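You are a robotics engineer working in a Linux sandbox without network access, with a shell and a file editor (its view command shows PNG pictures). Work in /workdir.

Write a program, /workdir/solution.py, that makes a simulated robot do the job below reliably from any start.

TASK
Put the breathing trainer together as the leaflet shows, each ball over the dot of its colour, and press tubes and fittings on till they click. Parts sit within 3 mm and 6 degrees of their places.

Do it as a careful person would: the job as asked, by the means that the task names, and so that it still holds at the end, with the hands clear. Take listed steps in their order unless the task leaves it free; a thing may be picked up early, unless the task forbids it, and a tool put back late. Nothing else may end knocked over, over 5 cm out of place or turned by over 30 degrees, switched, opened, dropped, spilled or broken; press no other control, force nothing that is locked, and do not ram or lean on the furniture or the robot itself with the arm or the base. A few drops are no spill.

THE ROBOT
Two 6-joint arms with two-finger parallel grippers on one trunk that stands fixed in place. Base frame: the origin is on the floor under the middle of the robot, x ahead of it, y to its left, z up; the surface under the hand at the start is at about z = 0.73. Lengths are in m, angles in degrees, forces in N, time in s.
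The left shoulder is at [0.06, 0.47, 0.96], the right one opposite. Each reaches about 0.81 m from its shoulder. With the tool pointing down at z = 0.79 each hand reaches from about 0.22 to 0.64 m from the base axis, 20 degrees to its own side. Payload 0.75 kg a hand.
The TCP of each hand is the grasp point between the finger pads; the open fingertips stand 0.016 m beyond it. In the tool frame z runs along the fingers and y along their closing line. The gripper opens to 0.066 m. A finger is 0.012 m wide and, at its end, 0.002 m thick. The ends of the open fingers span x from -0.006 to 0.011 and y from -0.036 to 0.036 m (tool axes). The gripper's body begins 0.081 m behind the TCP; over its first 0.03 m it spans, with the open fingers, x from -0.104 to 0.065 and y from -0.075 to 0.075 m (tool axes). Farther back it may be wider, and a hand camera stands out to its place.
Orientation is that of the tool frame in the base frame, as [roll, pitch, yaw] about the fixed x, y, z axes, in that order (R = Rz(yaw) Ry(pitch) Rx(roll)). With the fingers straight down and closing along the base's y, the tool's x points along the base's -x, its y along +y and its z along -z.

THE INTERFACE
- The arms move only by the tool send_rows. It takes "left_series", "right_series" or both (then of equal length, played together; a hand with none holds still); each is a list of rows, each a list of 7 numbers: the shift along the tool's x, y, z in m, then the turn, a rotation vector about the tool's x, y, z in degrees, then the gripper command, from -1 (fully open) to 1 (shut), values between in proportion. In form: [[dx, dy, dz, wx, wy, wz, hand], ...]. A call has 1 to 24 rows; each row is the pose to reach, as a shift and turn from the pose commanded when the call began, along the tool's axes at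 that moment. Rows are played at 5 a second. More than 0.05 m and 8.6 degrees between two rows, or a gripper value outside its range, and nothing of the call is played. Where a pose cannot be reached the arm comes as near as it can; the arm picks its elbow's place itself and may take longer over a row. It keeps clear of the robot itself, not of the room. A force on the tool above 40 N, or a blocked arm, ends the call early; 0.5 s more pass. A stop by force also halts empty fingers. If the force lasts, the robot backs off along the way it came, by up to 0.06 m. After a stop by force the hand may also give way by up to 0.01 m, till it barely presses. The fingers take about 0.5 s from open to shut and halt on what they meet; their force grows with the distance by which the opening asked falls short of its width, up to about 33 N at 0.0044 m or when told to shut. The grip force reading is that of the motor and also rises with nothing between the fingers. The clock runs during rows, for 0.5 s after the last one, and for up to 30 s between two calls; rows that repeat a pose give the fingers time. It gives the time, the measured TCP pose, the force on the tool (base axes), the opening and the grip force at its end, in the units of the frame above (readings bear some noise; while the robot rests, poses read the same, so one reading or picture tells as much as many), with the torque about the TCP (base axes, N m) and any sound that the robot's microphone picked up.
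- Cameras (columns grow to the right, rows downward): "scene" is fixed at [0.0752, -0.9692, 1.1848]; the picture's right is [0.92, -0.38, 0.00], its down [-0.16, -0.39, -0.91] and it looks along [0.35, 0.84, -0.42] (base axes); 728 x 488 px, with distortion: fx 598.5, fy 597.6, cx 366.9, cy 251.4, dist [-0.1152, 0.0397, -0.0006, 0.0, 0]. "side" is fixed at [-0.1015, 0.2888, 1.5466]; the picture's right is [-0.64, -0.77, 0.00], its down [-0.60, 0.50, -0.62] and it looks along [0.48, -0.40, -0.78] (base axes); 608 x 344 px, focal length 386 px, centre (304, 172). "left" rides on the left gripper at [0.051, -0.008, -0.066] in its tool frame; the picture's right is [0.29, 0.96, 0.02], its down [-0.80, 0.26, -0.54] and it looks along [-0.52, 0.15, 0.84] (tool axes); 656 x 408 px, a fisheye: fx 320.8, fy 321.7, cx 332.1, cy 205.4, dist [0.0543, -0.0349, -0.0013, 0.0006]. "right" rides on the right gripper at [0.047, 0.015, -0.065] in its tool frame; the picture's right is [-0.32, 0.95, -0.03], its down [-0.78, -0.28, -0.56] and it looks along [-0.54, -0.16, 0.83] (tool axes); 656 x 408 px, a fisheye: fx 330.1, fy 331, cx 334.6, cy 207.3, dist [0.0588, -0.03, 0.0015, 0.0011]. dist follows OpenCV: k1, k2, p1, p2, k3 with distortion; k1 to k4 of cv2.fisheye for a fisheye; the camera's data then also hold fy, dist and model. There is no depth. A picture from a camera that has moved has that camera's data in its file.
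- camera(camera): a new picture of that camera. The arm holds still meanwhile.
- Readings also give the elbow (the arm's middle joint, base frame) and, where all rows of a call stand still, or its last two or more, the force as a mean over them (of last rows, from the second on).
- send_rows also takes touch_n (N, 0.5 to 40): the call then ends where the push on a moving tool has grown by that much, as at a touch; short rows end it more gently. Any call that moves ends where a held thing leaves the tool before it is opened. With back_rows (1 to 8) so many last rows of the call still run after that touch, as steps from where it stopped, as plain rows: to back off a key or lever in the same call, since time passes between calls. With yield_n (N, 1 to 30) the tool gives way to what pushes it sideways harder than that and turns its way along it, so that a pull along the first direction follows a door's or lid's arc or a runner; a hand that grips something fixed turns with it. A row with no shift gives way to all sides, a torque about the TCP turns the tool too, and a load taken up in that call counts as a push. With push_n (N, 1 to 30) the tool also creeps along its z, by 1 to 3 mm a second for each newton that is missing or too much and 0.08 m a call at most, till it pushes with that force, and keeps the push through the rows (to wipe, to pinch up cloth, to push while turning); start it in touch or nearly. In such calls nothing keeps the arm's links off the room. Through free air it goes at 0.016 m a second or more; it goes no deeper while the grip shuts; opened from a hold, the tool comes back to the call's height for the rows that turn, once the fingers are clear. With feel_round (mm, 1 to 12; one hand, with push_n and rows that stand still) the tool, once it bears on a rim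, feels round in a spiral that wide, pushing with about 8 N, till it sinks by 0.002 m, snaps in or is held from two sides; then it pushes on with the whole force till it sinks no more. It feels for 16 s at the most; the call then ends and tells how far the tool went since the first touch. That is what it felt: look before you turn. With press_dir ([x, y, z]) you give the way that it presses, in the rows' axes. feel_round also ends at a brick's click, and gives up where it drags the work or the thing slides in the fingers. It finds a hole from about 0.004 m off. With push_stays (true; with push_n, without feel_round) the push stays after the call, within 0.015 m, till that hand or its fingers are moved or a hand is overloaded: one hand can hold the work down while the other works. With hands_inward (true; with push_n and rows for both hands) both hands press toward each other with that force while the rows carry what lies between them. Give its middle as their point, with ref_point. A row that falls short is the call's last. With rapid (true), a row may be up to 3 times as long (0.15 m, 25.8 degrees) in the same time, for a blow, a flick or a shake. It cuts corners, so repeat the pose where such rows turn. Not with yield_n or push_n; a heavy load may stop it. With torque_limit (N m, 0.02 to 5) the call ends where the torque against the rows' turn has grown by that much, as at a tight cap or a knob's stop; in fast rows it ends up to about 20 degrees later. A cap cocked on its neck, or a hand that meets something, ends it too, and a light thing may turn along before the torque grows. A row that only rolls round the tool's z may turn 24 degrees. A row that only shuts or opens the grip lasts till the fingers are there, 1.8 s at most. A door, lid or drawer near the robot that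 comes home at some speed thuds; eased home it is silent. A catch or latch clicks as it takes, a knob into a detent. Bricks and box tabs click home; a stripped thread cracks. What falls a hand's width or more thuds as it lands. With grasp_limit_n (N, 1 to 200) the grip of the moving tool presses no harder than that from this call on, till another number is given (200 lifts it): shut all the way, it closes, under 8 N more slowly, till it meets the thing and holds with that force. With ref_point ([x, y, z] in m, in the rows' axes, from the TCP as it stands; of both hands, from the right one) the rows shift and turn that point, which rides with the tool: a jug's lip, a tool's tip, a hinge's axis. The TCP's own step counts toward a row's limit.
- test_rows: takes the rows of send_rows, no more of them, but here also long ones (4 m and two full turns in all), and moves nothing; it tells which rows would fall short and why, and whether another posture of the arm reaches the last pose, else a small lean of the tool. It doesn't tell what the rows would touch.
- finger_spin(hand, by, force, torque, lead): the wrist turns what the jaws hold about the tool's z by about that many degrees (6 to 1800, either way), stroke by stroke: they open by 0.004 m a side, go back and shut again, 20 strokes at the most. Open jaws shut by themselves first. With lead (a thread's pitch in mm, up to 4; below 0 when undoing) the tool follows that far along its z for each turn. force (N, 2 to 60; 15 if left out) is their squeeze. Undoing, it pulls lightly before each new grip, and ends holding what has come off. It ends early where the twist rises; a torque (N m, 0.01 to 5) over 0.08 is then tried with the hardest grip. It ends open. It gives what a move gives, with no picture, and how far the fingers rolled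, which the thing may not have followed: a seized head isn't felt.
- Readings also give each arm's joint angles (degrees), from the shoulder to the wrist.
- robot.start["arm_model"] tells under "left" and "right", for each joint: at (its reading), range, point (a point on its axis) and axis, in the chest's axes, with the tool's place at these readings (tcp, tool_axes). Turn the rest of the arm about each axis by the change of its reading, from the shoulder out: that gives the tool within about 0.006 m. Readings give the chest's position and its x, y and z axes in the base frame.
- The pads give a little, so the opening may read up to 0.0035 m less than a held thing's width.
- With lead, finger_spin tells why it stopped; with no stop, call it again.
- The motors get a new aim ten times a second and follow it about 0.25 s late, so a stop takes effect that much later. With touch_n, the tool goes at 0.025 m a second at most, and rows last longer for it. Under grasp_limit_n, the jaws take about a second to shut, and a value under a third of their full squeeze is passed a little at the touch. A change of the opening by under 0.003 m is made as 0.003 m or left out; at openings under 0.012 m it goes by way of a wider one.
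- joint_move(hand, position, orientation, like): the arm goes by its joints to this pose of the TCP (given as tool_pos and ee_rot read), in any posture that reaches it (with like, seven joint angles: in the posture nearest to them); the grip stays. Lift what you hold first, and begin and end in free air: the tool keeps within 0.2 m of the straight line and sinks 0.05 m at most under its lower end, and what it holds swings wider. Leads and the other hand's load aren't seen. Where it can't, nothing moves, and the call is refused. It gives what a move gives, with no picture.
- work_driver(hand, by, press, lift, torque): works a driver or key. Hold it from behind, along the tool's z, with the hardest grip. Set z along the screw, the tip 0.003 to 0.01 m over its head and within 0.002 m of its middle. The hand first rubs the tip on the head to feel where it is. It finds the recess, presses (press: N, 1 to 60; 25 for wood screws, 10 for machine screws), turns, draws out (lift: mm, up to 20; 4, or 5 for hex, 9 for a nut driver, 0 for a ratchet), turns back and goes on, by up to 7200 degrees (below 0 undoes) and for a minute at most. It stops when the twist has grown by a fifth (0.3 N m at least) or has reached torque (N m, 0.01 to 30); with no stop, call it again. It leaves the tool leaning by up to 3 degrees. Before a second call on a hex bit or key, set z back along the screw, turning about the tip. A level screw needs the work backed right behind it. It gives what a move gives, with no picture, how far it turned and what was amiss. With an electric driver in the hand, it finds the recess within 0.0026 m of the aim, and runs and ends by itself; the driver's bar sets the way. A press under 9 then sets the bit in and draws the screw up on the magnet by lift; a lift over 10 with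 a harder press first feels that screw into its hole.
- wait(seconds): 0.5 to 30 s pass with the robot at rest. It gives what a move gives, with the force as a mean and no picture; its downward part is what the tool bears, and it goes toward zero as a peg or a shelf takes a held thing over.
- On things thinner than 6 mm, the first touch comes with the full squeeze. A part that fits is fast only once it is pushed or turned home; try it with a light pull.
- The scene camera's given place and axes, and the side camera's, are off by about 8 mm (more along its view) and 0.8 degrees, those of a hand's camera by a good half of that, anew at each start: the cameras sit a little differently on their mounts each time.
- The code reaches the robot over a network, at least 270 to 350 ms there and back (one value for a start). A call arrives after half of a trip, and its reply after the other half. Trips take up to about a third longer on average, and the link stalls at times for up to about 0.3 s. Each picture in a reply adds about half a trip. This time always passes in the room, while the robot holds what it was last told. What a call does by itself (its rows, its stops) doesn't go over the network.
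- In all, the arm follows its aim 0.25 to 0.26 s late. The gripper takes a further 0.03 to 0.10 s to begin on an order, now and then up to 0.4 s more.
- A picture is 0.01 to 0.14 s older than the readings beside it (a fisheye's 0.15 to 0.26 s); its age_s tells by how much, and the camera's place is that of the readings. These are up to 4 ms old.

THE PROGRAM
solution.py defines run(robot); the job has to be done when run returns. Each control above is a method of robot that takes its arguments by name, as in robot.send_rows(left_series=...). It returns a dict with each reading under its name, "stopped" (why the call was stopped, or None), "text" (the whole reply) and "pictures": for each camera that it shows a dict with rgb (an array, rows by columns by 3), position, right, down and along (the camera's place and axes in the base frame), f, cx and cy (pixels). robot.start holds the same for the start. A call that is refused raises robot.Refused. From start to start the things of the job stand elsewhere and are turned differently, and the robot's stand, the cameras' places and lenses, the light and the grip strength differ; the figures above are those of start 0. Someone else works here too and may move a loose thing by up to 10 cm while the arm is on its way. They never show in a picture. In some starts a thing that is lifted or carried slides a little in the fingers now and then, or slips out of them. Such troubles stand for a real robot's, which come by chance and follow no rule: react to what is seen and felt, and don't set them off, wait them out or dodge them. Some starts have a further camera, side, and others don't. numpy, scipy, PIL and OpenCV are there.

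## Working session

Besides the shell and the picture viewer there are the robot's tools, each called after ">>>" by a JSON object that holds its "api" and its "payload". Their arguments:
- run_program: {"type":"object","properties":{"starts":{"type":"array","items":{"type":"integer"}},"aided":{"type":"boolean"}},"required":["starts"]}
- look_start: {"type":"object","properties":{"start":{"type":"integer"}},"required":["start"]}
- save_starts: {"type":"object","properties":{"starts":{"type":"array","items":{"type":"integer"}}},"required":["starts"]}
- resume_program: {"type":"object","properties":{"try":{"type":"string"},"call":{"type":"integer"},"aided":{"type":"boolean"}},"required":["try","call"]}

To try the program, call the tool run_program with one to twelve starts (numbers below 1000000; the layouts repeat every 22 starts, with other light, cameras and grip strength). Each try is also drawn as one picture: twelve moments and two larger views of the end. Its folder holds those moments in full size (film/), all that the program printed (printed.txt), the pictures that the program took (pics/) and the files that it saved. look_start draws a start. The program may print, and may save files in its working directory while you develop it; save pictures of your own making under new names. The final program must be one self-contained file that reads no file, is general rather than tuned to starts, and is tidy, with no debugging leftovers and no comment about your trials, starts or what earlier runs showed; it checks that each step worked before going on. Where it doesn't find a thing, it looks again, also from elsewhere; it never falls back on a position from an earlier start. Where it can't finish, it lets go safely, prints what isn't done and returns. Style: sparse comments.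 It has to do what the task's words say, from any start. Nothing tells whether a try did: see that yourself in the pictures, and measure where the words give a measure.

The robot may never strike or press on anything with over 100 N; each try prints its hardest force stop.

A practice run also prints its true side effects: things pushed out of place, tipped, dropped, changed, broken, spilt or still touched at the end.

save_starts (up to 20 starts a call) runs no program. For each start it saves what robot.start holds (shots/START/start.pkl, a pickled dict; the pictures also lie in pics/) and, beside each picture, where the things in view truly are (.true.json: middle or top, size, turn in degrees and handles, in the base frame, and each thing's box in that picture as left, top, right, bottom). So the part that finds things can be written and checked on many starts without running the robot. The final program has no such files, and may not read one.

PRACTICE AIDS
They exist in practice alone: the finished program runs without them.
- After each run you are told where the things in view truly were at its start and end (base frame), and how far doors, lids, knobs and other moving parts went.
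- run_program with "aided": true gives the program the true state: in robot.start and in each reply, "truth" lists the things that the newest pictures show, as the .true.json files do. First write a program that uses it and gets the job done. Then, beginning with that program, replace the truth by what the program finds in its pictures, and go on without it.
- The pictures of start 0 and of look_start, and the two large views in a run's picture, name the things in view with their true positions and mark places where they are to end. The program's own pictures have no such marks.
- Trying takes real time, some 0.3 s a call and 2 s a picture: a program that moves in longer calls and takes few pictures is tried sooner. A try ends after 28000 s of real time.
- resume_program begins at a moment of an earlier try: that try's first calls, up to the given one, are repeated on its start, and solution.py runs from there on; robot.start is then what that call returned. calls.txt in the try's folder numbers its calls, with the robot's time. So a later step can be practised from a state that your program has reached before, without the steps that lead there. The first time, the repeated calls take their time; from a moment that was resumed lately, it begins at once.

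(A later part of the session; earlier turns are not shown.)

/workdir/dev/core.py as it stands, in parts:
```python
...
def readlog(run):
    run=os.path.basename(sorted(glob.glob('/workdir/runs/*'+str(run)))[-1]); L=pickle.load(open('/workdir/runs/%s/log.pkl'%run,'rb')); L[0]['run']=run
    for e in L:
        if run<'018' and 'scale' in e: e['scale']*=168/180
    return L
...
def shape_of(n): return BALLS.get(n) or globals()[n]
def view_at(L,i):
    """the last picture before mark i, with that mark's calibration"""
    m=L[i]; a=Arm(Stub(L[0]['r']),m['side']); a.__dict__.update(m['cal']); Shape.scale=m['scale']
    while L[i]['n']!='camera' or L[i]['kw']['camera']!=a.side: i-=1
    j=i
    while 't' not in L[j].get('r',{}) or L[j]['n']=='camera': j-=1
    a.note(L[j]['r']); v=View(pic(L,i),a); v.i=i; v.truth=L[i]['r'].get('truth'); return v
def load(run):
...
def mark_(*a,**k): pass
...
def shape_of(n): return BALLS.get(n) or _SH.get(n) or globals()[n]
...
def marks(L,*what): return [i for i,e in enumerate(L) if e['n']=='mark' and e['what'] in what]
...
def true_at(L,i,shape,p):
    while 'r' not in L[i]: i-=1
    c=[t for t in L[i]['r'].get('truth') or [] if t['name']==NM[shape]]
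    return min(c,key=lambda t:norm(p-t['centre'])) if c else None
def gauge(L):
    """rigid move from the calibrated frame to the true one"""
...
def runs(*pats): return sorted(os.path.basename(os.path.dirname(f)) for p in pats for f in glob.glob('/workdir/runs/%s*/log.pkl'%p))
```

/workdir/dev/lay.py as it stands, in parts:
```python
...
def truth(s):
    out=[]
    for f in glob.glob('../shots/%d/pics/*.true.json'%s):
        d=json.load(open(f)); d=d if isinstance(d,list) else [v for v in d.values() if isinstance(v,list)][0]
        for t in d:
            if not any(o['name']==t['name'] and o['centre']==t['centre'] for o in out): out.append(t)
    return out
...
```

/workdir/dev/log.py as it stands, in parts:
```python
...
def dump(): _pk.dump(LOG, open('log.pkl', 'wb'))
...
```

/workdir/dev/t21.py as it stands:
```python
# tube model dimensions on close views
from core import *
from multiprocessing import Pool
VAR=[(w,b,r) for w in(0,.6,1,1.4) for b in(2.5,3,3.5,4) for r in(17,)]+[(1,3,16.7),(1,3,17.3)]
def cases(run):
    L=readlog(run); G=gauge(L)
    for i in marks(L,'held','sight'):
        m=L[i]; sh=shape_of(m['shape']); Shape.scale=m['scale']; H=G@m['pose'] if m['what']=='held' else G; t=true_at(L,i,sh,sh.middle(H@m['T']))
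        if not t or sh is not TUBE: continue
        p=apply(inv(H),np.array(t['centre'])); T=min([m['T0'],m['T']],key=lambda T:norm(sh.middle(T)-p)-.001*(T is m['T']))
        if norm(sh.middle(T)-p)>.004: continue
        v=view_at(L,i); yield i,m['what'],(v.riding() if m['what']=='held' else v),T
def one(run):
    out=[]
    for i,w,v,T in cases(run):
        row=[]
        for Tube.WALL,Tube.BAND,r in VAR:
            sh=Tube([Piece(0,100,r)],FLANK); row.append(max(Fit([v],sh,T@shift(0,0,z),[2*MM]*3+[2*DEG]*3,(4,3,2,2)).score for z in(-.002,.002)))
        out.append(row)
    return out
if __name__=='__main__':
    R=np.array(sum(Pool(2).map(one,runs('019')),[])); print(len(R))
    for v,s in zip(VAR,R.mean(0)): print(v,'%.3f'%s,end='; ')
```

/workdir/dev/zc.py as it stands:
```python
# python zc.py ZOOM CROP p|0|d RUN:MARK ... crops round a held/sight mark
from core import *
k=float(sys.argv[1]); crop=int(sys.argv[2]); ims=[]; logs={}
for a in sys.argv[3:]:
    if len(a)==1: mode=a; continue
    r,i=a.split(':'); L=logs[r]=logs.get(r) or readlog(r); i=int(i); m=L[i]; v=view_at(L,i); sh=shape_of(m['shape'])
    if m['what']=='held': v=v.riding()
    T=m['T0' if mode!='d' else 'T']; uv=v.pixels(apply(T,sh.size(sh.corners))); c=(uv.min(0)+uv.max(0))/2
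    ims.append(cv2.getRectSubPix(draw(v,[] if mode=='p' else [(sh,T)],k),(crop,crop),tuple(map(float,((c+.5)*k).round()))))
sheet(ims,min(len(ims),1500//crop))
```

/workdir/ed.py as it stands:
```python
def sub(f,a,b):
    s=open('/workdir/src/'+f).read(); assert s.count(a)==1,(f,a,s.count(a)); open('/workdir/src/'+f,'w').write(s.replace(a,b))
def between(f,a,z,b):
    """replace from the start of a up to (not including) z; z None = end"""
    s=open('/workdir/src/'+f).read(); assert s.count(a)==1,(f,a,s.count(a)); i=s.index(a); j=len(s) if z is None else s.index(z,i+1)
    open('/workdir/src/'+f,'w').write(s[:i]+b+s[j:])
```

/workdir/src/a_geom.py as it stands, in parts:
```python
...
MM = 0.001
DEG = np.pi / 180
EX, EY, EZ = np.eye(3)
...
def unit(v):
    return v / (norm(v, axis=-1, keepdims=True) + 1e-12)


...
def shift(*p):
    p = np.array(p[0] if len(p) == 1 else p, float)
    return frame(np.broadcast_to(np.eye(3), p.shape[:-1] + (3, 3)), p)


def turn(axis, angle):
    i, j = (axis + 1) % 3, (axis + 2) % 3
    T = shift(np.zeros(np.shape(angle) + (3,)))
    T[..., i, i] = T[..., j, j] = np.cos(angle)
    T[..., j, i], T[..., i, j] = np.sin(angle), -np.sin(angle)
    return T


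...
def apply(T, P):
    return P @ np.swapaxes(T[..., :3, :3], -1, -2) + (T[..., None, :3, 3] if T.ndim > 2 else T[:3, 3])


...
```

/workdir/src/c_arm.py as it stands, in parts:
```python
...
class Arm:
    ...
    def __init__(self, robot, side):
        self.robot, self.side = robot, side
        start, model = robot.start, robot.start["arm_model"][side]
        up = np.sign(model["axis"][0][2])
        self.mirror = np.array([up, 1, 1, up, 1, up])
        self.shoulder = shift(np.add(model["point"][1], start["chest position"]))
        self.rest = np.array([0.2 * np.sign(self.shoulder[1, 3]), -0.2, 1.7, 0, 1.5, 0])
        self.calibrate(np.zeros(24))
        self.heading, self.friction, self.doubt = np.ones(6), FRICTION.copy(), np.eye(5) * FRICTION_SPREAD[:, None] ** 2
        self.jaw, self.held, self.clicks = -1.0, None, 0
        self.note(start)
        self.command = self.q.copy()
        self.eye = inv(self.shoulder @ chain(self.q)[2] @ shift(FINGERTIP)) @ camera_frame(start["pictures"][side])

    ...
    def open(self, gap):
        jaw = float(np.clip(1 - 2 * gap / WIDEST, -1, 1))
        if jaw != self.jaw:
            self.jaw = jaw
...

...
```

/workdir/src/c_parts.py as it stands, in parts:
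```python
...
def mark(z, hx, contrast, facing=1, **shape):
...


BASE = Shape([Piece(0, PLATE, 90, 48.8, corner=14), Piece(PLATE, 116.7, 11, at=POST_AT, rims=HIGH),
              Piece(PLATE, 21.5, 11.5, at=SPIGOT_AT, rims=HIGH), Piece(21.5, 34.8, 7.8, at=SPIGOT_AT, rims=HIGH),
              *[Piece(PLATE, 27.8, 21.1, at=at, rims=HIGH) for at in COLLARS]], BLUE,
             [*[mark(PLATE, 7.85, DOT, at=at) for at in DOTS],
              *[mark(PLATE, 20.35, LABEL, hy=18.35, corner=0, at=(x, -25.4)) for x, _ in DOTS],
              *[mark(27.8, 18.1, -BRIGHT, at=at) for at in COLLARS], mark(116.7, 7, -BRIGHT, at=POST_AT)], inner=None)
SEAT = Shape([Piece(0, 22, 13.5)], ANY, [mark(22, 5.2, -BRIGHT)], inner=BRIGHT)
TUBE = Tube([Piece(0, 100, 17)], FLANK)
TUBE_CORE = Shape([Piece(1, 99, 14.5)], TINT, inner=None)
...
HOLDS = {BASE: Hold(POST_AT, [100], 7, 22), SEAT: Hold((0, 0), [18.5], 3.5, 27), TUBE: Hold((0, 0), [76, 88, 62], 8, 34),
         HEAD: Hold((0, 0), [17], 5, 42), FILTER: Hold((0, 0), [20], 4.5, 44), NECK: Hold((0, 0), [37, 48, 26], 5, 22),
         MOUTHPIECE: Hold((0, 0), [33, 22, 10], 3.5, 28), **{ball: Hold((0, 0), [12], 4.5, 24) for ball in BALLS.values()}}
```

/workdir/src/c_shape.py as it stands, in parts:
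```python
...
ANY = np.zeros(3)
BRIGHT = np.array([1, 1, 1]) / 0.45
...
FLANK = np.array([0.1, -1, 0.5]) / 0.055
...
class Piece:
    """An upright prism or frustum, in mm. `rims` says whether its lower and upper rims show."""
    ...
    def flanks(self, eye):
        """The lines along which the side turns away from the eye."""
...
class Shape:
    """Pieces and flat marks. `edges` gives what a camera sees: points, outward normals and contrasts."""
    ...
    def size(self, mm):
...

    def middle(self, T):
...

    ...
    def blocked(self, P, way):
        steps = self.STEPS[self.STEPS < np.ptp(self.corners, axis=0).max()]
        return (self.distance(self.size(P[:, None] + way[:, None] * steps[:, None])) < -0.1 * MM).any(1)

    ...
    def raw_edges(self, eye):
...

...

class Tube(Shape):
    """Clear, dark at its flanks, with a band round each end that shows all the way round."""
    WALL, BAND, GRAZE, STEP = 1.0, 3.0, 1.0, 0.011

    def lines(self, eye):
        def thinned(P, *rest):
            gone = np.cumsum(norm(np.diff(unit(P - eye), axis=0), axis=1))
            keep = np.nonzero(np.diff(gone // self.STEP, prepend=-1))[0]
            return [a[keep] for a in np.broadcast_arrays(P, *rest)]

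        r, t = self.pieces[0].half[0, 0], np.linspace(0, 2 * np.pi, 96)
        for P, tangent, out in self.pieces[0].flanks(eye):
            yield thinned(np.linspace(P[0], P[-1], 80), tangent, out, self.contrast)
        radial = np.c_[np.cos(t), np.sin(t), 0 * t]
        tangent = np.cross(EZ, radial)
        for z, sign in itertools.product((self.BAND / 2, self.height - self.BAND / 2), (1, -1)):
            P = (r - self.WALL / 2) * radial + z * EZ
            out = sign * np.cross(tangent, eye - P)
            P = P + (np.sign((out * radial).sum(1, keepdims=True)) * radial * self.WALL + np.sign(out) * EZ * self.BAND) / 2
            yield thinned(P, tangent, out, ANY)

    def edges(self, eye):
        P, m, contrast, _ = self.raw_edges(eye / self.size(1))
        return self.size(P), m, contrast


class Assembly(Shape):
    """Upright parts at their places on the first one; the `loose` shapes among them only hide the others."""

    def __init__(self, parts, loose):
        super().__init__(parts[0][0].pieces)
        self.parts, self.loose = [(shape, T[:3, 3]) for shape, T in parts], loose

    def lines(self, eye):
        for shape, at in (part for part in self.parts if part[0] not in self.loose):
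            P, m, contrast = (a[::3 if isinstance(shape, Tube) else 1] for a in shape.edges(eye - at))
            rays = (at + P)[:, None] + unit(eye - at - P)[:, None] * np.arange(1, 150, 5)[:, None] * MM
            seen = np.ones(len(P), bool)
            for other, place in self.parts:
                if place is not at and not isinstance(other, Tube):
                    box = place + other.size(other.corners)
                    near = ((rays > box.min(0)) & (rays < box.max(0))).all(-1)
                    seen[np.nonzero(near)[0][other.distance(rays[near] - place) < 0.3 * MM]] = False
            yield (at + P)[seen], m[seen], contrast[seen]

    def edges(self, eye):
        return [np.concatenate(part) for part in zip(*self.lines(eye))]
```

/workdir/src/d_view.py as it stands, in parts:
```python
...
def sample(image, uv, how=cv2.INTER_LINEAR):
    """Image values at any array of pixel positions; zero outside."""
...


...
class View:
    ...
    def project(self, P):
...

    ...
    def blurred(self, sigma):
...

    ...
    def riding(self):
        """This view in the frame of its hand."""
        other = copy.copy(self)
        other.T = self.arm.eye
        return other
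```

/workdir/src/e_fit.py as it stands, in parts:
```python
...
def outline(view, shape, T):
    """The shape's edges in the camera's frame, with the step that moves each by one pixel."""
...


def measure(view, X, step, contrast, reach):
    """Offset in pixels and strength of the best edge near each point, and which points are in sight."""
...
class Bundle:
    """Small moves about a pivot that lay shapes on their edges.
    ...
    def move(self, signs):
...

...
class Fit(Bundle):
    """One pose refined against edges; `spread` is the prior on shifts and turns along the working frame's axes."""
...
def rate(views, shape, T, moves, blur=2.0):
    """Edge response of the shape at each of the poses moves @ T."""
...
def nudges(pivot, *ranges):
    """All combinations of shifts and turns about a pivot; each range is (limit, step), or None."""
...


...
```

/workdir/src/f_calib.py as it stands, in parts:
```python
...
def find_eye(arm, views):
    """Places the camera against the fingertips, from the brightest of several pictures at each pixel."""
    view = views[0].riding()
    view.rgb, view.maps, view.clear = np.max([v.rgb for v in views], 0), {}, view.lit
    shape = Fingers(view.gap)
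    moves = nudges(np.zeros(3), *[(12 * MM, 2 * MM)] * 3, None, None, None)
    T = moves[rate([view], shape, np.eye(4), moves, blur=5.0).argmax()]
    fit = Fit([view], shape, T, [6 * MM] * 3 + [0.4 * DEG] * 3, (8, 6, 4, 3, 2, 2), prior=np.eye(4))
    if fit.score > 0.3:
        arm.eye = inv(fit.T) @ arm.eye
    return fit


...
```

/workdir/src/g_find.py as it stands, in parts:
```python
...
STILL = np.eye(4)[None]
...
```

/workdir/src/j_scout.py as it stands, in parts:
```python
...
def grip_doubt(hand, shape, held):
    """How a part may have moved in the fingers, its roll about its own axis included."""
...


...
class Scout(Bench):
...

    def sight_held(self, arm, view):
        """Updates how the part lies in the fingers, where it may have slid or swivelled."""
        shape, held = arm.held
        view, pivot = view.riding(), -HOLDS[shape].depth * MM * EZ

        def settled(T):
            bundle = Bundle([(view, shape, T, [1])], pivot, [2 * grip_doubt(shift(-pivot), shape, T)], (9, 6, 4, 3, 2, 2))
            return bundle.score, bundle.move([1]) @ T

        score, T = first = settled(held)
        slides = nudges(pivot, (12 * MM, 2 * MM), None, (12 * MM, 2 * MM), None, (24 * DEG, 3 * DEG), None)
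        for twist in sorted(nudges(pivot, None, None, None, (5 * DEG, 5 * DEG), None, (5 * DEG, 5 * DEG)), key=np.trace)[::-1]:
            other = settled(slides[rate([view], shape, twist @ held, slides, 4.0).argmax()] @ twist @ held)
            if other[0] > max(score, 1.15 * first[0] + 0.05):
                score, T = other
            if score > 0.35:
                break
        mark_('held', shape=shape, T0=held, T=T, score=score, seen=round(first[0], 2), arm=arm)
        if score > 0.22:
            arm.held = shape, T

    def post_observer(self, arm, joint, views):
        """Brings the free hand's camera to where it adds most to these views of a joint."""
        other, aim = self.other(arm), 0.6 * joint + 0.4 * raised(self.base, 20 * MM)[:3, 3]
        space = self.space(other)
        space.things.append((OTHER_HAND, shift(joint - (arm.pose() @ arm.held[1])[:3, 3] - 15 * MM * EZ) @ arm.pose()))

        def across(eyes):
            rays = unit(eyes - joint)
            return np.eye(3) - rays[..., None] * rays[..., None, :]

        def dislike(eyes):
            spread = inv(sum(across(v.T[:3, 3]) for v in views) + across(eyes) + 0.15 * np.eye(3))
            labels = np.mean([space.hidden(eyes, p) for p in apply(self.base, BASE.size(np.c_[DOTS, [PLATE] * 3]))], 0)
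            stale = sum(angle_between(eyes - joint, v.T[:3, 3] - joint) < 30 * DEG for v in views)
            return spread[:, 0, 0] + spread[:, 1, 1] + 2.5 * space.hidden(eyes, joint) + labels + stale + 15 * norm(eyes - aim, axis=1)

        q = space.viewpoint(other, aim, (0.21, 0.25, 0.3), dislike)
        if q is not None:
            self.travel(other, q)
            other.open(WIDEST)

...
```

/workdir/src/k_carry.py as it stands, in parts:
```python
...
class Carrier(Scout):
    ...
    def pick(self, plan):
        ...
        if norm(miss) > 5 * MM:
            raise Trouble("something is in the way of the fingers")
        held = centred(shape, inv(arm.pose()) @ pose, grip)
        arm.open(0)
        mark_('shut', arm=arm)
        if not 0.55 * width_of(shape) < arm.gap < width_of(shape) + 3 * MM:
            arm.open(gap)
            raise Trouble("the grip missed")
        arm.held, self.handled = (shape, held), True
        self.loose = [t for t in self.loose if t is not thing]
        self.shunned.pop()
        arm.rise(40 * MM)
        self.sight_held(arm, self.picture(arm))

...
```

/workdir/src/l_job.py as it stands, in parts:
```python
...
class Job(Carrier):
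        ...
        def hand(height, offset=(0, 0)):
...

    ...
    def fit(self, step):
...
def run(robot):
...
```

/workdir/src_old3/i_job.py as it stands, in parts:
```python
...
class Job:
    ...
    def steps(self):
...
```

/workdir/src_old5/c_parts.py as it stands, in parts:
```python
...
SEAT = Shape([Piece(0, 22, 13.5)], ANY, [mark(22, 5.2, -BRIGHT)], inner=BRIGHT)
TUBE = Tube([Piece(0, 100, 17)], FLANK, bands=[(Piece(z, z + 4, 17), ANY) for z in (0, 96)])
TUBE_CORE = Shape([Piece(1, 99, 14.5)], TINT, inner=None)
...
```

```bash
cd /workdir; python - <<'E'
from ed import *
between('c_shape.py','class Tube(Shape):','class Assembly','''class Tube(Shape):
    """Clear, dark at its flanks, with a band round each end that shows all the way round."""

    def lines(self, eye):
        def thinned(P, *rest):
            gone = np.cumsum(norm(np.diff(unit(P - eye), axis=0), axis=1))
            keep = np.nonzero(np.diff(gone // 0.011, prepend=-1))[0]
            return [a[keep] for a in np.broadcast_arrays(P, *rest)]

        for P, tangent, out in self.pieces[0].flanks(eye):
            yield thinned(np.linspace(P[0], P[-1], 80), tangent, out, self.contrast)
        radial = turn(2, np.linspace(0, 2 * np.pi, 96))[:, :3, 0]
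        for band, contrast in self.bands:
            for z, sign in zip(band.z, (-1, 1)):
                yield thinned(band.half[0, 0] * radial + z * EZ, np.cross(EZ, radial), sign * EZ, contrast)

    def edges(self, eye):
        P, m, contrast, _ = self.raw_edges(eye / self.size(1))
        return self.size(P), m, contrast


''')
sub('c_parts.py','TUBE = Tube([Piece(0, 100, 17)], FLANK)','TUBE = Tube([Piece(0, 100, 17)], FLANK, bands=[(Piece(z, z + 4, 17), ANY) for z in (0, 96)])')
E
cd dev; python - <<'E'
s=open('t21.py').read()
s=s.replace(s[s.index('VAR='):s.index('def cases')],"VAR=[(17,17,b,0) for b in(3.25,3.5,3.75,4)]+[(r,R,3.6,0) for r in(16.7,17,17.3) for R in(16.7,17,17.3,17.6)]+[(17,17.2,3.6,e) for e in(-1,-.5,0,.5,1)]\n")
s=s.replace("for Tube.WALL,Tube.BAND,r in VAR","for r,R,b,e in VAR").replace("Tube([Piece(0,100,r)],FLANK)","Tube([Piece(0,100,r)],FLANK,bands=[(Piece(z,z+b,R),ANY) for z in(-e,100+e-b)])")
open('t21.py','w').write(s)
E
export OMP_NUM_THREADS=1; time python t21.py
```

```text
177
(17, 17, 3.25, 0) 0.434; (17, 17, 3.5, 0) 0.453; (17, 17, 3.75, 0) 0.460; (17, 17, 4, 0) 0.445; (16.7, 16.7, 3.6, 0) 0.428; (16.7, 17, 3.6, 0) 0.453; (16.7, 17.3, 3.6, 0) 0.429; (16.7, 17.6, 3.6, 0) 0.404; (17, 16.7, 3.6, 0) 0.420; (17, 17, 3.6, 0) 0.459; (17, 17.3, 3.6, 0) 0.443; (17, 17.6, 3.6, 0) 0.413; (17.3, 16.7, 3.6, 0) 0.405; (17.3, 17, 3.6, 0) 0.452; (17.3, 17.3, 3.6, 0) 0.449; (17.3, 17.6, 3.6, 0) 0.422; (17, 17.2, 3.6, -1) 0.471; (17, 17.2, 3.6, -0.5) 0.443; (17, 17.2, 3.6, 0) 0.455; (17, 17.2, 3.6, 0.5) 0.469; (17, 17.2, 3.6, 1) 0.467; 
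real	0m38.154s
user	1m7.441s
sys	0m0.459s
```

```bash
cd /workdir; sed -i 's/(Piece(z, z + 4, 17), ANY) for z in (0, 96)/(Piece(z, z + 3.7, 17), ANY) for z in (0, 96.3)/' src/c_parts.py; cd dev; cat > t22.py <<'E'
from t21 import *
def one(run):
    out=[]; poses=[]; ee=[]
    for i,w,v,T in cases(run):
        fs=[max((Fit([v],Tube([Piece(0,100,17)],FLANK,bands=[(Piece(z,z+3.7,17),ANY) for z in(-e,96.3+e)]),T@shift(0,0,z*MM),[2*MM]*3+[2*DEG]*3,(4,3,2,2)) for z in np.arange(-4.5,5,1.5)),key=lambda f:f.score) for e in(-1,-.5,0,.5,1)]
        ee.append([f.score for f in fs]); f=fs[2]; poses.append((run,i,w,f.T,f.score))
        P,X,step,con=outline(v,TUBE,f.T); o,s,seen=measure(v,X,step,con,2); eye=apply(inv(f.T),v.T[:3,3]); ray=unit(eye-P)
        o2,s2,_=measure(v,X,step,0*con,2)
        kind=np.where(con.any(1),0,np.where((P[:,2]>.05)==(eye[2]>.05),1,2)+2*((ray[:,:2]*P[:,:2]).sum(1)<0))
        c=[np.log(sample(v.blurred(.8),v.project(X+k*step))+8) for k in(-1.5,1.5)]
        out.append(np.c_[kind,np.arccos(abs(ray[:,2]))/DEG,s*np.exp(-.5*(o/.8)**2),s2*np.exp(-.5*(o2/.8)**2),c[0]-c[1]][seen])
    return out,poses,ee
if __name__=='__main__':
    Z=Pool(2).map(one,runs('019')); R=np.concatenate(sum((z[0] for z in Z),[])); pickle.dump(sum((z[1] for z in Z),[]),open('/workdir/tmp/tubes.pkl','wb')); print(np.mean(sum((z[2] for z in Z),[]),0)*100)
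    for k,n in enumerate(['flank','near front','far front','near back','far back']):
        for a,b in((0,12),(12,20),(20,30),(30,45),(45,90)):
            r=R[(R[:,0]==k)&(R[:,1]>=a)&(R[:,1]<b)]; d=r[:,4:]
            if len(r)>50: print(n,a,len(r),r[:,2:4].mean(0),'lum',np.percentile(d.mean(1),[15,50,85]),'b-r',np.percentile(d[:,2]-d[:,0],[15,50,85]))
E
export OMP_NUM_THREADS=1; time python t22.py
```

```text
[49.15 49.19 49.01 48.66 48.65]
flank 0 519 [0.4  0.58] lum [-0.33 -0.12  0.15] b-r [-0.24 -0.    0.12]
flank 12 865 [0.31 0.57] lum [-0.24 -0.05  0.18] b-r [-0.3  -0.02  0.17]
flank 20 1765 [0.4  0.55] lum [-0.22 -0.09  0.11] b-r [-0.25  0.01  0.16]
flank 30 2409 [0.49 0.48] lum [-0.19 -0.09  0.09] b-r [-0.12  0.01  0.08]
flank 45 1580 [0.41 0.44] lum [-0.19 -0.07  0.14] b-r [-0.11  0.01  0.03]
near front 0 1305 [0.52 0.52] lum [-0.21  0.03  0.3 ] b-r [-0.11  0.    0.11]
near front 12 588 [0.68 0.68] lum [-0.14  0.18  0.38] b-r [-0.16 -0.    0.14]
near front 20 1740 [0.6 0.6] lum [-0.06  0.15  0.3 ] b-r [-0.12  0.    0.13]
near front 30 2734 [0.58 0.58] lum [-0.04  0.16  0.3 ] b-r [-0.08  0.02  0.15]
near front 45 2338 [0.59 0.59] lum [0.01 0.2  0.37] b-r [-0.05  0.02  0.1 ]
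far front 0 1972 [0.58 0.58] lum [-0.35  0.    0.36] b-r [-0.19  0.    0.19]
far front 12 2551 [0.55 0.55] lum [-0.28  0.03  0.34] b-r [-0.2   0.01  0.22]
far front 20 1383 [0.49 0.49] lum [-0.12  0.08  0.26] b-r [-0.09  0.01  0.14]
far front 30 714 [0.54 0.54] lum [-0.08  0.08  0.26] b-r [-0.07  0.02  0.19]
near back 0 443 [0.58 0.58] lum [-0.27  0.03  0.26] b-r [-0.07  0.    0.08]
near back 12 1453 [0.49 0.49] lum [-0.23  0.04  0.2 ] b-r [-0.09  0.01  0.09]
near back 20 2567 [0.63 0.63] lum [-0.18  0.05  0.23] b-r [-0.19  0.03  0.19]
near back 30 4928 [0.64 0.64] lum [-0.16  0.03  0.23] b-r [-0.09  0.08  0.26]
near back 45 6159 [0.63 0.63] lum [-0.09  0.08  0.35] b-r [-0.02  0.09  0.25]
far back 0 2605 [0.4 0.4] lum [-0.21  0.    0.22] b-r [-0.14 -0.    0.13]
far back 12 3346 [0.31 0.31] lum [-0.13  0.01  0.14] b-r [-0.15  0.    0.13]
far back 20 3992 [0.26 0.26] lum [-0.08  0.02  0.11] b-r [-0.08  0.01  0.1 ]
far back 30 1519 [0.39 0.39] lum [-0.08  0.05  0.18] b-r [-0.02  0.03  0.13]
far back 45 102 [0.53 0.53] lum [0.01 0.17 0.24] b-r [0.02 0.11 0.2 ]
real	0m30.749s
user	0m54.871s
sys	0m0.516s
```

```bash
cd /workdir/dev; cat > t23.py <<'E'
from core import *
from multiprocessing import Pool
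TR=pickle.load(open('/workdir/tmp/tubes.pkl','rb'))
def one(run):
    L=readlog(run); out=[]; sh=TUBE
    for _,i,w,T,_ in [t for t in TR if t[0]==run and t[2]=='held']:
        view=view_at(L,i).riding(); pivot=-HOLDS[sh].depth*MM*EZ
        def settled(T):
            b=Bundle([(view,sh,T,[1])],pivot,[2*grip_doubt(shift(-pivot),sh,T)],(9,6,4,3,2,2)); return b.score,b.move([1])@T
        slides=nudges(pivot,(12*MM,2*MM),None,(12*MM,2*MM),None,(24*DEG,3*DEG),None); S=slides@T
        far=lambda S:np.maximum(norm((S-T)[...,:3,3],axis=-1),norm(((S-T)@shift(sh.size(sh.height*EZ)))[...,:3,3],axis=-1))
        r=rate([view],sh,T,slides,4.0)-(far(S)<.006); starts=[*S[np.argsort(-r)[:24:3]],*[T@shift(0,0,z*MM) for z in(-7.4,-3.7,3.7,7.4)]]
        a=settled(T); f=max([(0,T)]+[(s,S) for s,S in map(settled,starts) if far(S)>.003],key=lambda f:f[0]); d=inv(T)@f[1]
        out.append((int(run[-3:]),i,norm(apply(inv(T),view.T[:3,3])[:2])*1000,a[0],f[0],far(a[1])*1000,norm(d[:2,3])*1000,d[2,3]*1000))
    return out
if __name__=='__main__':
    R=np.array(sum(Pool(2).map(one,runs('019')),[]))
    for a,b in((0,15),(15,25),(25,33),(33,42),(42,100)):
        A=R[(R[:,2]>a)&(R[:,2]<=b)]
        if len(A): print(a,len(A),'true',np.percentile(A[:,3],[0,10,50]),'false',np.percentile(A[:,4],[50,90,100]),'ratio',np.percentile(A[:,4]/A[:,3],[50,90,100]),'move',np.percentile(A[:,5],[50,90,100]))
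    print(R[R[:,4]>R[:,3]*.97])
E
export OMP_NUM_THREADS=1; time python t23.py
```

```text
15 34 true [0.39 0.43 0.49] false [0.44 0.52 0.53] ratio [0.9  1.02 1.07] move [0.13 1.91 2.53]
25 13 true [0.42 0.44 0.52] false [0.43 0.48 0.5 ] ratio [0.83 1.   1.13] move [0.19 1.26 1.77]
33 6 true [0.41 0.47 0.53] false [0.44 0.48 0.5 ] ratio [0.85 0.91 0.95] move [0.07 0.61 1.09]
42 58 true [0.38 0.43 0.48] false [0.41 0.45 0.49] ratio [0.81 0.9  1.02] move [0.05 0.49 0.66]
[[226.   434.    19.47   0.54   0.53   0.09   0.3   -3.41]
 [226.   458.    20.8    0.5    0.51   1.22   1.3   -3.38]
 [226.   477.    21.45   0.5    0.53   0.1    0.12  -6.61]
 [226.   534.    21.22   0.46   0.47   0.4    0.57  -3.83]
 [228.   262.    23.43   0.43   0.46   2.16   0.72 -11.43]
 [228.   268.    24.5    0.47   0.48   0.05   4.51  -9.38]
 [232.   303.    25.35   0.52   0.5    0.21   1.38  -3.55]
 [232.   423.    28.48   0.42   0.48   0.82   2.76  -4.37]
 [234.   338.    25.21   0.43   0.43   0.19   4.14  -6.34]
 [234.   402.    46.85   0.39   0.38   0.52  14.58   1.36]
 [237.   446.    43.12   0.46   0.47   0.06   6.     1.98]]
real	0m15.896s
user	0m27.755s
sys	0m0.844s
```

```bash
cd /workdir; python - <<'E'
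from ed import *
between('j_scout.py','    def sight_held','    def post_observer','''    def sight_held(self, arm, view):
        """Updates how the part lies in the fingers; earlier pictures of this grip count unless it has slid."""
        shape, held = arm.held
        view, pivot = view.riding(), -HOLDS[shape].depth * MM * EZ

        def settled(views, T):
            doubts = [2 * grip_doubt(shift(-pivot), shape, T)]
            bundle = Bundle([(v, shape, T, [1]) for v in views], pivot, doubts, (9, 6, 4, 3, 2, 2))
            return bundle.score, bundle.move([1]) @ T

        def best(views, starts):
            return max((settled(views, T) for T in starts), key=lambda fit: fit[0] - 3 * norm((fit[1] - held)[:3, 3]))

        kept = settled([view], held)[0]
        slides = nudges(pivot, (12 * MM, 2 * MM), None, (12 * MM, 2 * MM), None, (24 * DEG, 3 * DEG), None)
        twists = nudges(pivot, None, None, None, (5 * DEG, 5 * DEG), None, (5 * DEG, 5 * DEG)) if kept < 0.3 else STILL
        rivals = [S @ T for T in twists @ held for S in slides[np.argsort(-rate([view], shape, T, slides, 4.0))[:9:4]]]
        lengthwise = shift(np.outer([0, -1, 1, -2, 2], 3.6 * MM * EZ))
        score, rival = best([view], best([view], rivals)[1] @ lengthwise)
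        arm.looks = [view] if score > 1.2 * kept + 0.06 else [*arm.looks[-2:], view]
        if len(arm.looks) > 1 or score > kept + 0.04:
            rival = best(arm.looks, [*held @ lengthwise, rival])[1]
        else:
            rival = held
        score, T = settled([view], rival)
        mark_('held', shape=shape, T0=held, T=T, score=score, seen=round(kept, 2), arm=arm)
        if score > 0.22:
            arm.held = shape, T

''')
sub('c_arm.py','self.jaw, self.held, self.clicks = -1.0, None, 0','self.jaw, self.held, self.looks, self.clicks = -1.0, None, [], 0')
sub('k_carry.py','arm.held, self.handled = (shape, held), True','arm.held, arm.looks, self.handled = (shape, held), [], True')
E
cd dev; cat > t24.py <<'E'
# replay sight_held along each grip; argv[1] = size of a made-up first error (mm)
from core import *
from multiprocessing import Pool
np.set_printoptions(precision=1)
M=[]
import core; core.mark_=lambda n,**k:M.append(k)
def one(run):
    L=readlog(run); G=gauge(L); out=[]; arm=None; rng=np.random.default_rng(1); amp=float(sys.argv[1])
    for i in marks(L,'held','shut'):
        m=L[i]
        if m['what']=='shut': arm=None; continue
        sh=shape_of(m['shape']); v=view_at(L,i); H=G@m['pose']
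        if sh is BASE: continue
        if not arm:
            arm=v.arm; n=0; arm.held=sh,shift(unit(rng.normal(size=3)*[1,0,1])*amp*MM)@turn(1,rng.uniform(-1.5,1.5)*amp*DEG)@m['T0']
        t0=time.time(); Scout.sight_held(None,arm,v); t0=time.time()-t0; n+=1; t=true_at(L,i,sh,sh.middle(H@arm.held[1]))
        if t: e=(sh.middle(arm.held[1])-apply(inv(H),np.array(t['centre'])))*1000; out.append((run[-3:],i,n,m['shape'][:5],e,M[-1]['seen'],round(M[-1]['score'],2),round(t0,1)))
    return out
if __name__=='__main__':
    R=sum(Pool(2).map(one,runs(*sys.argv[2:])),[]); print(len(R),np.mean([r[-1] for r in R]))
    for r in R:
        if norm(r[4])>4.5: print(*r)
E
export OMP_NUM_THREADS=1; time python t24.py 0 019; python t24.py 8 019
```

```text
445 0.2651685393258427
227 162 1 SEAT [ 0.3 -0.2  7. ] 0.43 0.5 0.1
227 167 2 SEAT [-0.2  0.3  5.5] 0.46 0.45 0.2
227 173 3 SEAT [0.2 0.1 4.9] 0.49 0.49 0.2
227 305 5 TUBE [-3.2 -0.9  3.7] 0.29 0.44 1.2
227 329 6 TUBE [-11.4  -1.2  -0.5] 0.17 0.33 1.1
227 348 7 TUBE [-5.4 -1.6  6.2] 0.33 0.44 0.4
227 367 8 TUBE [-12.6  -4.6   2.9] 0.25 0.41 1.1
227 386 9 TUBE [-8.7 -4.9 -1.1] 0.32 0.34 0.4
227 405 10 TUBE [-8.1 -6.1 -0.5] 0.29 0.31 1.4
227 448 11 TUBE [-7.7 -3.1 -0.7] 0.24 0.25 1.3
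227 454 12 TUBE [-7.5 -5.1  0.9] 0.22 0.24 1.2
227 477 13 TUBE [-10.   -6.    5.2] 0.24 0.28 1.3
227 502 14 TUBE [-9.5 -5.9  6.2] 0.26 0.21 1.1
228 768 1 MOUTH [-0.  -0.1  4.8] 0.19 0.47 0.8
230 167 1 SEAT [-6.8  0.9  0.5] 0.28 0.33 0.6
233 164 1 SEAT [ 4.7  1.4 -3.6] 0.27 0.34 0.5
233 168 2 SEAT [ 5.7 -1.7 -6. ] 0.46 0.51 0.2
233 174 3 SEAT [ 6.6 -2.1 -8.1] 0.49 0.57 0.2
233 575 2 HEAD [-3.3 -1.2  3.3] 0.63 0.66 0.2
233 586 3 HEAD [-3.8 -1.4  4.1] 0.74 0.75 0.2
234 555 1 green [-0.7  0.4  4.5] 0.32 0.38 0.1
445 0.34539325842696633
227 162 1 SEAT [ 0.4 -0.2  6.8] 0.13 0.51 0.5
227 167 2 SEAT [-0.1 -0.2  5.3] 0.46 0.47 0.2
227 173 3 SEAT [ 0.1 -0.2  4.9] 0.46 0.46 0.2
227 329 6 TUBE [ 4.1 -2.4  3.7] 0.26 0.26 1.1
227 348 7 TUBE [-12.2  -3.    4.8] 0.27 0.42 1.1
227 367 8 TUBE [-8.1 -2.   5.1] 0.29 0.27 1.0
227 386 9 TUBE [-9.6 -2.1  9. ] 0.35 0.36 0.4
227 477 13 TUBE [-2.   0.4  4.3] 0.29 0.3 1.1
227 769 1 TUBE [-1.8 -0.6  5.2] 0.16 0.4 1.0
227 773 2 TUBE [-6.3 -2.   7.9] 0.37 0.37 0.3
227 779 3 TUBE [-6.4 -2.3  7.6] 0.34 0.32 0.4
228 116 1 SEAT [-4.5  0.1  2.1] 0.09 0.29 0.5
228 211 1 SEAT [ 0.2  1.  10.2] 0.1 0.29 0.5
228 215 2 SEAT [ 1.1  2.  11.9] 0.28 0.49 0.4
228 221 3 SEAT [ 1.3  2.3 12.4] 0.5 0.5 0.1
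230 167 1 SEAT [-6.7  0.9  0.2] 0.05 0.41 0.5
232 206 3 SEAT [ 2.7  0.7 -3.7] 0.52 0.54 0.2
233 164 1 SEAT [ 5.3  1.5 -4.4] 0.31 0.31 0.1
233 571 1 HEAD [-3.7  0.8  3.7] 0.67 0.67 0.1
233 575 2 HEAD [-3.9 -1.2  3.2] 0.64 0.66 0.2
233 586 3 HEAD [-4.  -1.4  4. ] 0.74 0.75 0.3
234 214 1 SEAT [-2.2  0.8  5.7] 0.06 0.32 0.4
234 555 1 green [-0.6  0.5  4.5] 0.12 0.41 0.2
234 895 5 MOUTH [-2.2 -1.5  9.7] 0.35 0.47 0.2
real	1m2.451s
user	1m58.209s
sys	0m4.316s
```

```bash
cd /workdir/dev; export OMP_NUM_THREADS=1; python zc.py 3 370 d 227:162 227:167 230:167 233:164 233:168 228:211 228:768 228:780 227:305 227:329 234:874 234:895
```

```text
(no output)
```

View /workdir/tmp/a.png

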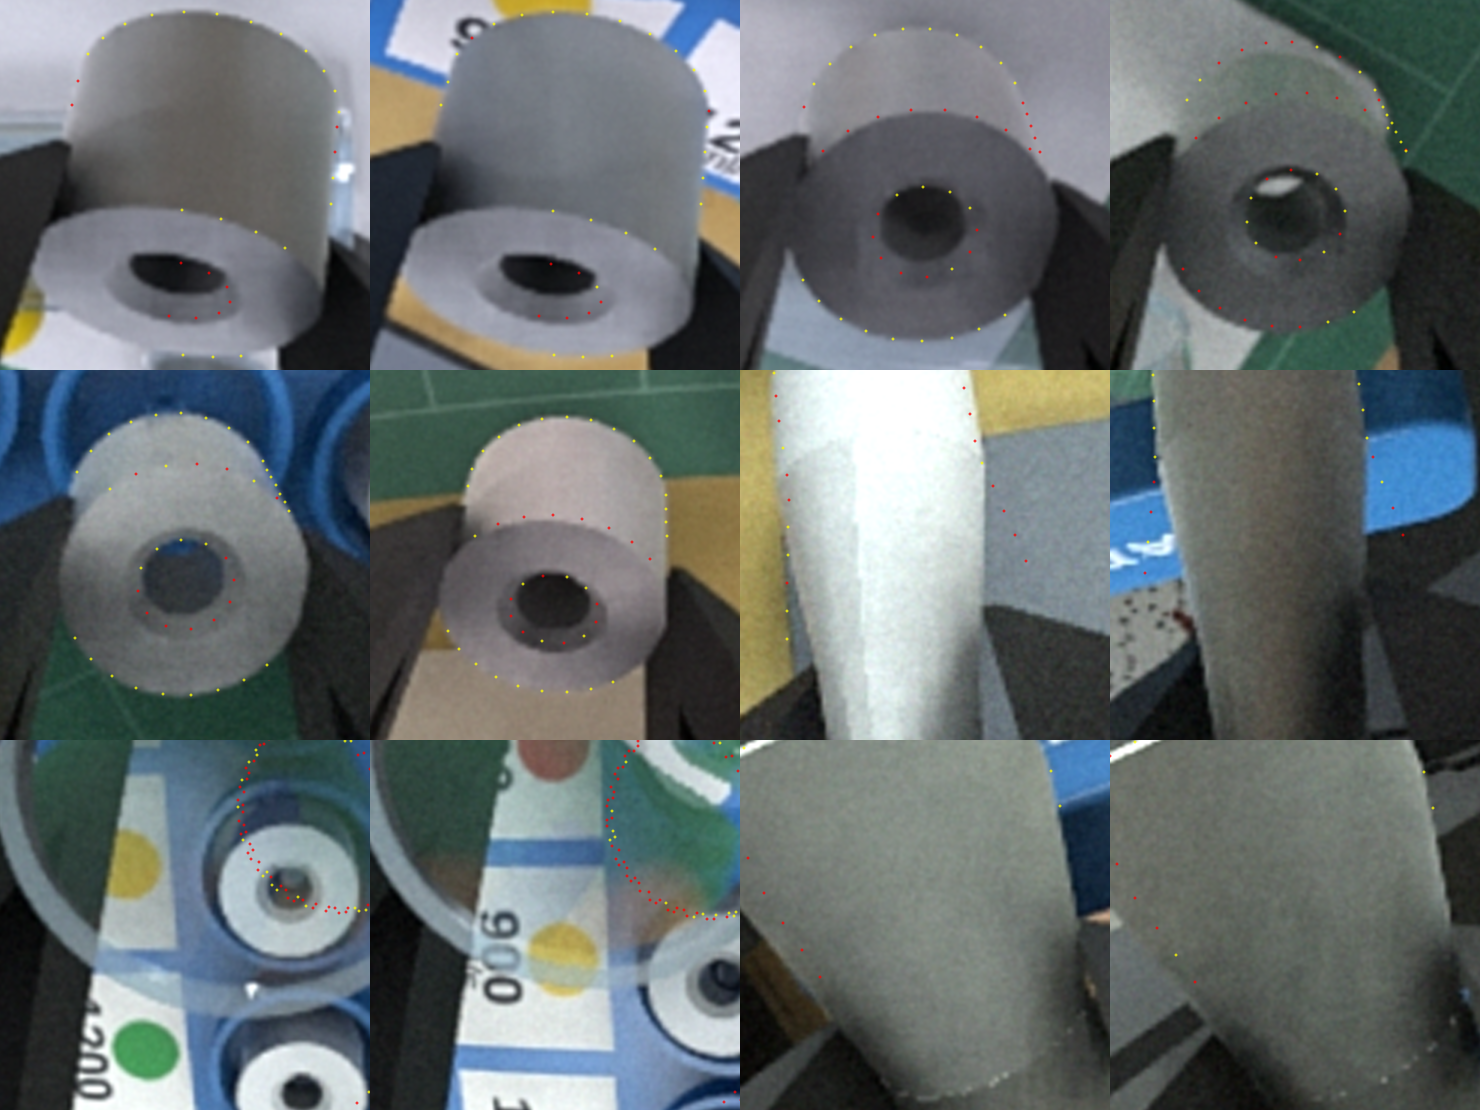

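```bash
cd /workdir; python - <<'E'
from ed import *
sub('d_view.py','''        """This view in the frame of its hand."""
        other = copy.copy(self)
        other.T = self.arm.eye
''','''        """This view in the frame of its hand, for what lies between the fingers."""
        other = copy.copy(self)
        other.T, other.clear = self.arm.eye, self.lit
''')
sub('f_calib.py','view.rgb, view.maps, view.clear = np.max([v.rgb for v in views], 0), {}, view.lit','view.rgb, view.maps = np.max([v.rgb for v in views], 0), {}')
E
cd dev; cat m4.py | head -40; cat > t25.py <<'E'
# seat model dimensions on held views
from core import *
def cases(run,S,kinds=('held',)):
    L=readlog(run); G=gauge(L)
    for i in marks(L,*kinds):
        m=L[i]; sh=shape_of(m['shape']); Shape.scale=m['scale']; H=G@m['pose'] if m['what']=='held' else G; t=true_at(L,i,sh,sh.middle(H@m['T']))
        if not t or sh is not S or norm(sh.middle(H@m['T'])-t['centre'])>.0035: continue
        v=view_at(L,i); yield (v.riding() if m['what']=='held' else v),m['T'],m['scale']
def tune(C,make,x,steps,rounds=2):
    def score(x):
        sh=make(*x); s=0
        for v,T,Shape.scale in C: s+=Fit([v],sh,T,[1.5*MM]*3+[2*DEG]*3,(5,3,2)).score
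        return s/len(C)
    x=np.array(x,float); best=score(x); print(x,round(best,3))
    for r in range(rounds):
        for k in np.nonzero(steps)[0]:
            for sg in(1,-1):
                n=0
                while True:
                    y=x.copy(); y[k]+=sg*steps[k]/(r+1); s=score(y)
                    if s<=best: break
                    x,best,n=y,s,1
                if n: break
        print(x,round(best,3))
if __name__=='__main__':
    C=[c for r in runs('019') for c in cases(r,SEAT)][::2]
    def make(h,r1,r2,z2,inner=ANY):
        s=Shape([Piece(0,h,13.5)],ANY,[mark(h,r1,ANY),mark(h-z2,r2,-BRIGHT)],inner=inner); s.STEPS=np.array([6,12]); return s
    tune(C,lambda x:SEAT,[0],[0],0); tune(C,make,[22,6,4.3,2],[.3,.2,.2,.3])
E
export OMP_NUM_THREADS=1; time python t25.py
```

```text
from core import *
D=[]
for r in ('018_start222','018_start225'):
    L=readlog(r)
    for i in marks(L,'held','sight'):
        m=L[i]
        if m['shape']!='MOUTHPIECE' or m['score']<.55: continue
        v=view_at(L,i); D.append((v.riding() if m['what']=='held' else v,m))
def sc(p,show=False):
    sh=Shape([Piece(0, p[6], p[0], rims=LOW), Piece(p[6], p[7], p[0], top=(p[1], p[2]), rims=NEITHER),Piece(p[7], 46, p[1], p[2], top=(p[3], p[2]), rims=HIGH)],ANY,[mark(46,p[4],-BRIGHT,hy=p[5])]); t=0
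    for v,m in D:
        Shape.scale=m['scale']; f=Fit([v],sh,m['T'],[1*MM]*3+[3*DEG]*3); t+=f.score
        if show: print(round(f.score,2),to_twist(inv(m['T'])@f.T)*[1e3,1e3,1e3,57,57,57])
    return t/len(D)
p=np.array([10.4,14.1,5.5,14.3,12.4,4,12,30.]); b=sc(p)
for it in range(4):
    for k in range(8):
        for d in (-1,1):
            q=p.copy(); q[k]+=d*(.2 if k<6 else 1.5); s=sc(q)
            if s>b+.002: p,b=q,s
print(p,b); sc(p,True)
[0.] 0.496
[22.   6.   4.3  2. ] 0.563
[22.   6.4  4.5  2. ] 0.619
[22.15  6.5   4.5   2.15] 0.621
real	0m5.233s
user	0m4.904s
sys	0m0.260s
```

```bash
cd /workdir; python - <<'E'
from ed import *
sub('c_parts.py','SEAT = Shape([Piece(0, 22, 13.5)], ANY, [mark(22, 5.2, -BRIGHT)], inner=BRIGHT)','SEAT = Shape([Piece(0, 22, 13.5)], ANY, [mark(22, 6.5, ANY), mark(20, 4.5, -BRIGHT)])')
sub('c_shape.py','''        steps = self.STEPS[self.STEPS < np.ptp(self.corners, axis=0).max()]
''','''        steps = self.STEPS[self.STEPS < np.ptp(self.corners, axis=0).max() * (len(self.pieces) > 1)]
''')
E
cd dev; export OMP_NUM_THREADS=1; A=$(python - <<'E'
from core import *
for sh,rs in(('FILTER',(226,230,234)),('NECK',(226,227,228,230,233)),('MOUTHPIECE',(226,228,230,234))):
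    for r in rs:
        L=readlog(r); print('%d:%d'%(r,[i for i in marks(L,'held') if L[i]['shape']==sh][-1 if r!=234 else 1]))
E
); python zc.py 1.4 370 d $A
```

```text
(no output)
```

View /workdir/tmp/a.png

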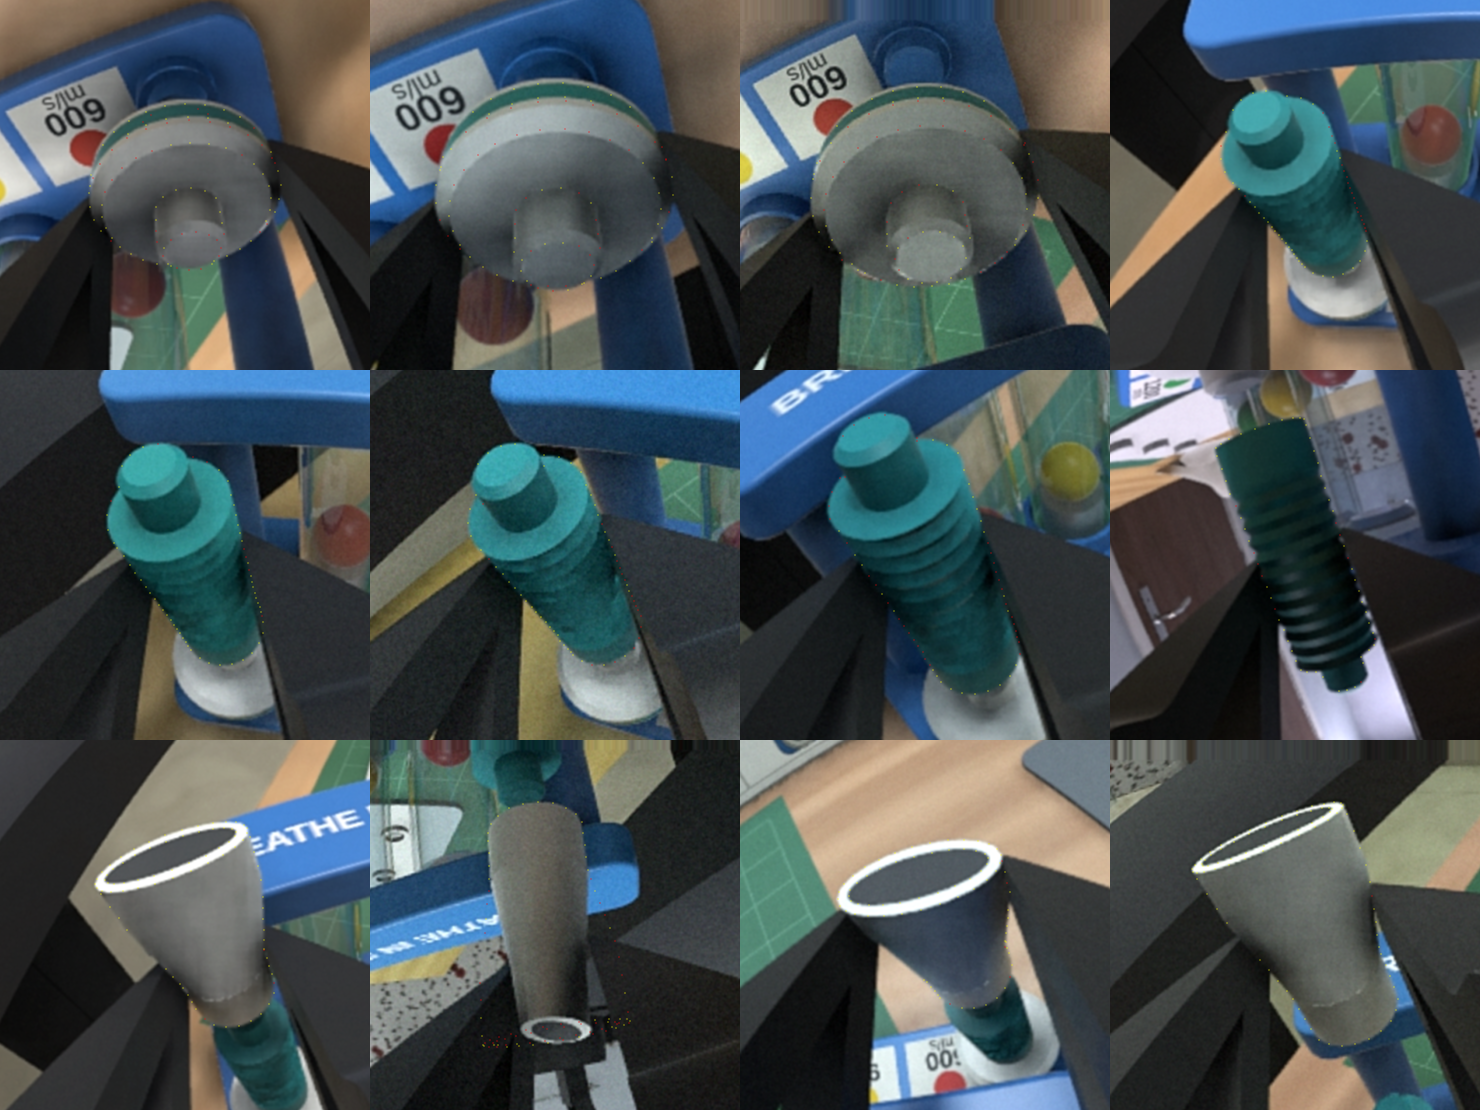

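```bash
cd /workdir/dev; export OMP_NUM_THREADS=1; python - <<'E'
from core import *
import lay,collections
TR=[(n,lay.truth(n)) for n in range(26)]
for r in runs('009','018','019'):
    L=readlog(r); seen={}
    for e in L[:60]:
        for t in e.get('r',{}).get('truth') or []: seen.setdefault((t['name'],tuple(np.round(t['centre'],2))),t)
    TR.append((int(r[-3:]),list(seen.values())))
print([t for t in TR[0][1] if 'mouth' in t['name']][0])
for nm in('flat mouthpiece','ribbed neck','round filter','trainer head','ball seat','clear tube'):
    C=collections.defaultdict(list)
    for n,tr in TR:
        for t in tr:
            if t['name']==nm: C[(int(round(t['tilt']/5)*5),int(round(np.diff(t['foot_top_z'])[0]*250)*4))].append(n)
    print(nm,{k:(v if len(v)<5 else len(v)) for k,v in sorted(C.items())})
E
```

```text
{'name': 'flat mouthpiece', 'centre': [0.369, -0.499, 0.744], 'size': [0.027, 0.02, 0.043], 'yaw': -28.0, 'tilt': 97, 'foot_top_z': [0.73, 0.757], 'box': [398, 110, 414, 117]}
flat mouthpiece {(85, 24): [8, 118, 228], (90, 36): [17, 237], (95, 28): 45, (105, 36): [4, 114, 224], (110, 36): [12, 232]}
ribbed neck {(80, 36): [16, 236], (85, 32): [15, 235], (90, 24): 9, (90, 28): 22, (90, 32): 8, (95, 36): [1, 23, 111, 221], (100, 32): [3, 25, 113, 223], (105, 36): [0, 22, 110, 220]}
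round filter {(0, 36): 44, (0, 40): 9, (15, 48): [13, 233]}
trainer head {(0, 24): 45, (5, 36): 7, (5, 40): [4, 114, 224]}
ball seat {(0, 20): 113, (0, 24): 37, (15, 28): [5, 115, 225], (15, 32): 10, (20, 32): [16, 236]}
clear tube {(0, 92): 7, (0, 96): [12, 19, 19, 232], (0, 100): [7, 117, 227], (85, 40): 5, (85, 48): [20], (85, 52): [4, 114, 224], (90, 32): 54, (90, 36): 6, (90, 40): 45, (90, 44): 14, (90, 48): 18, (95, 44): [15, 235], (95, 48): [5, 115, 225]}
```

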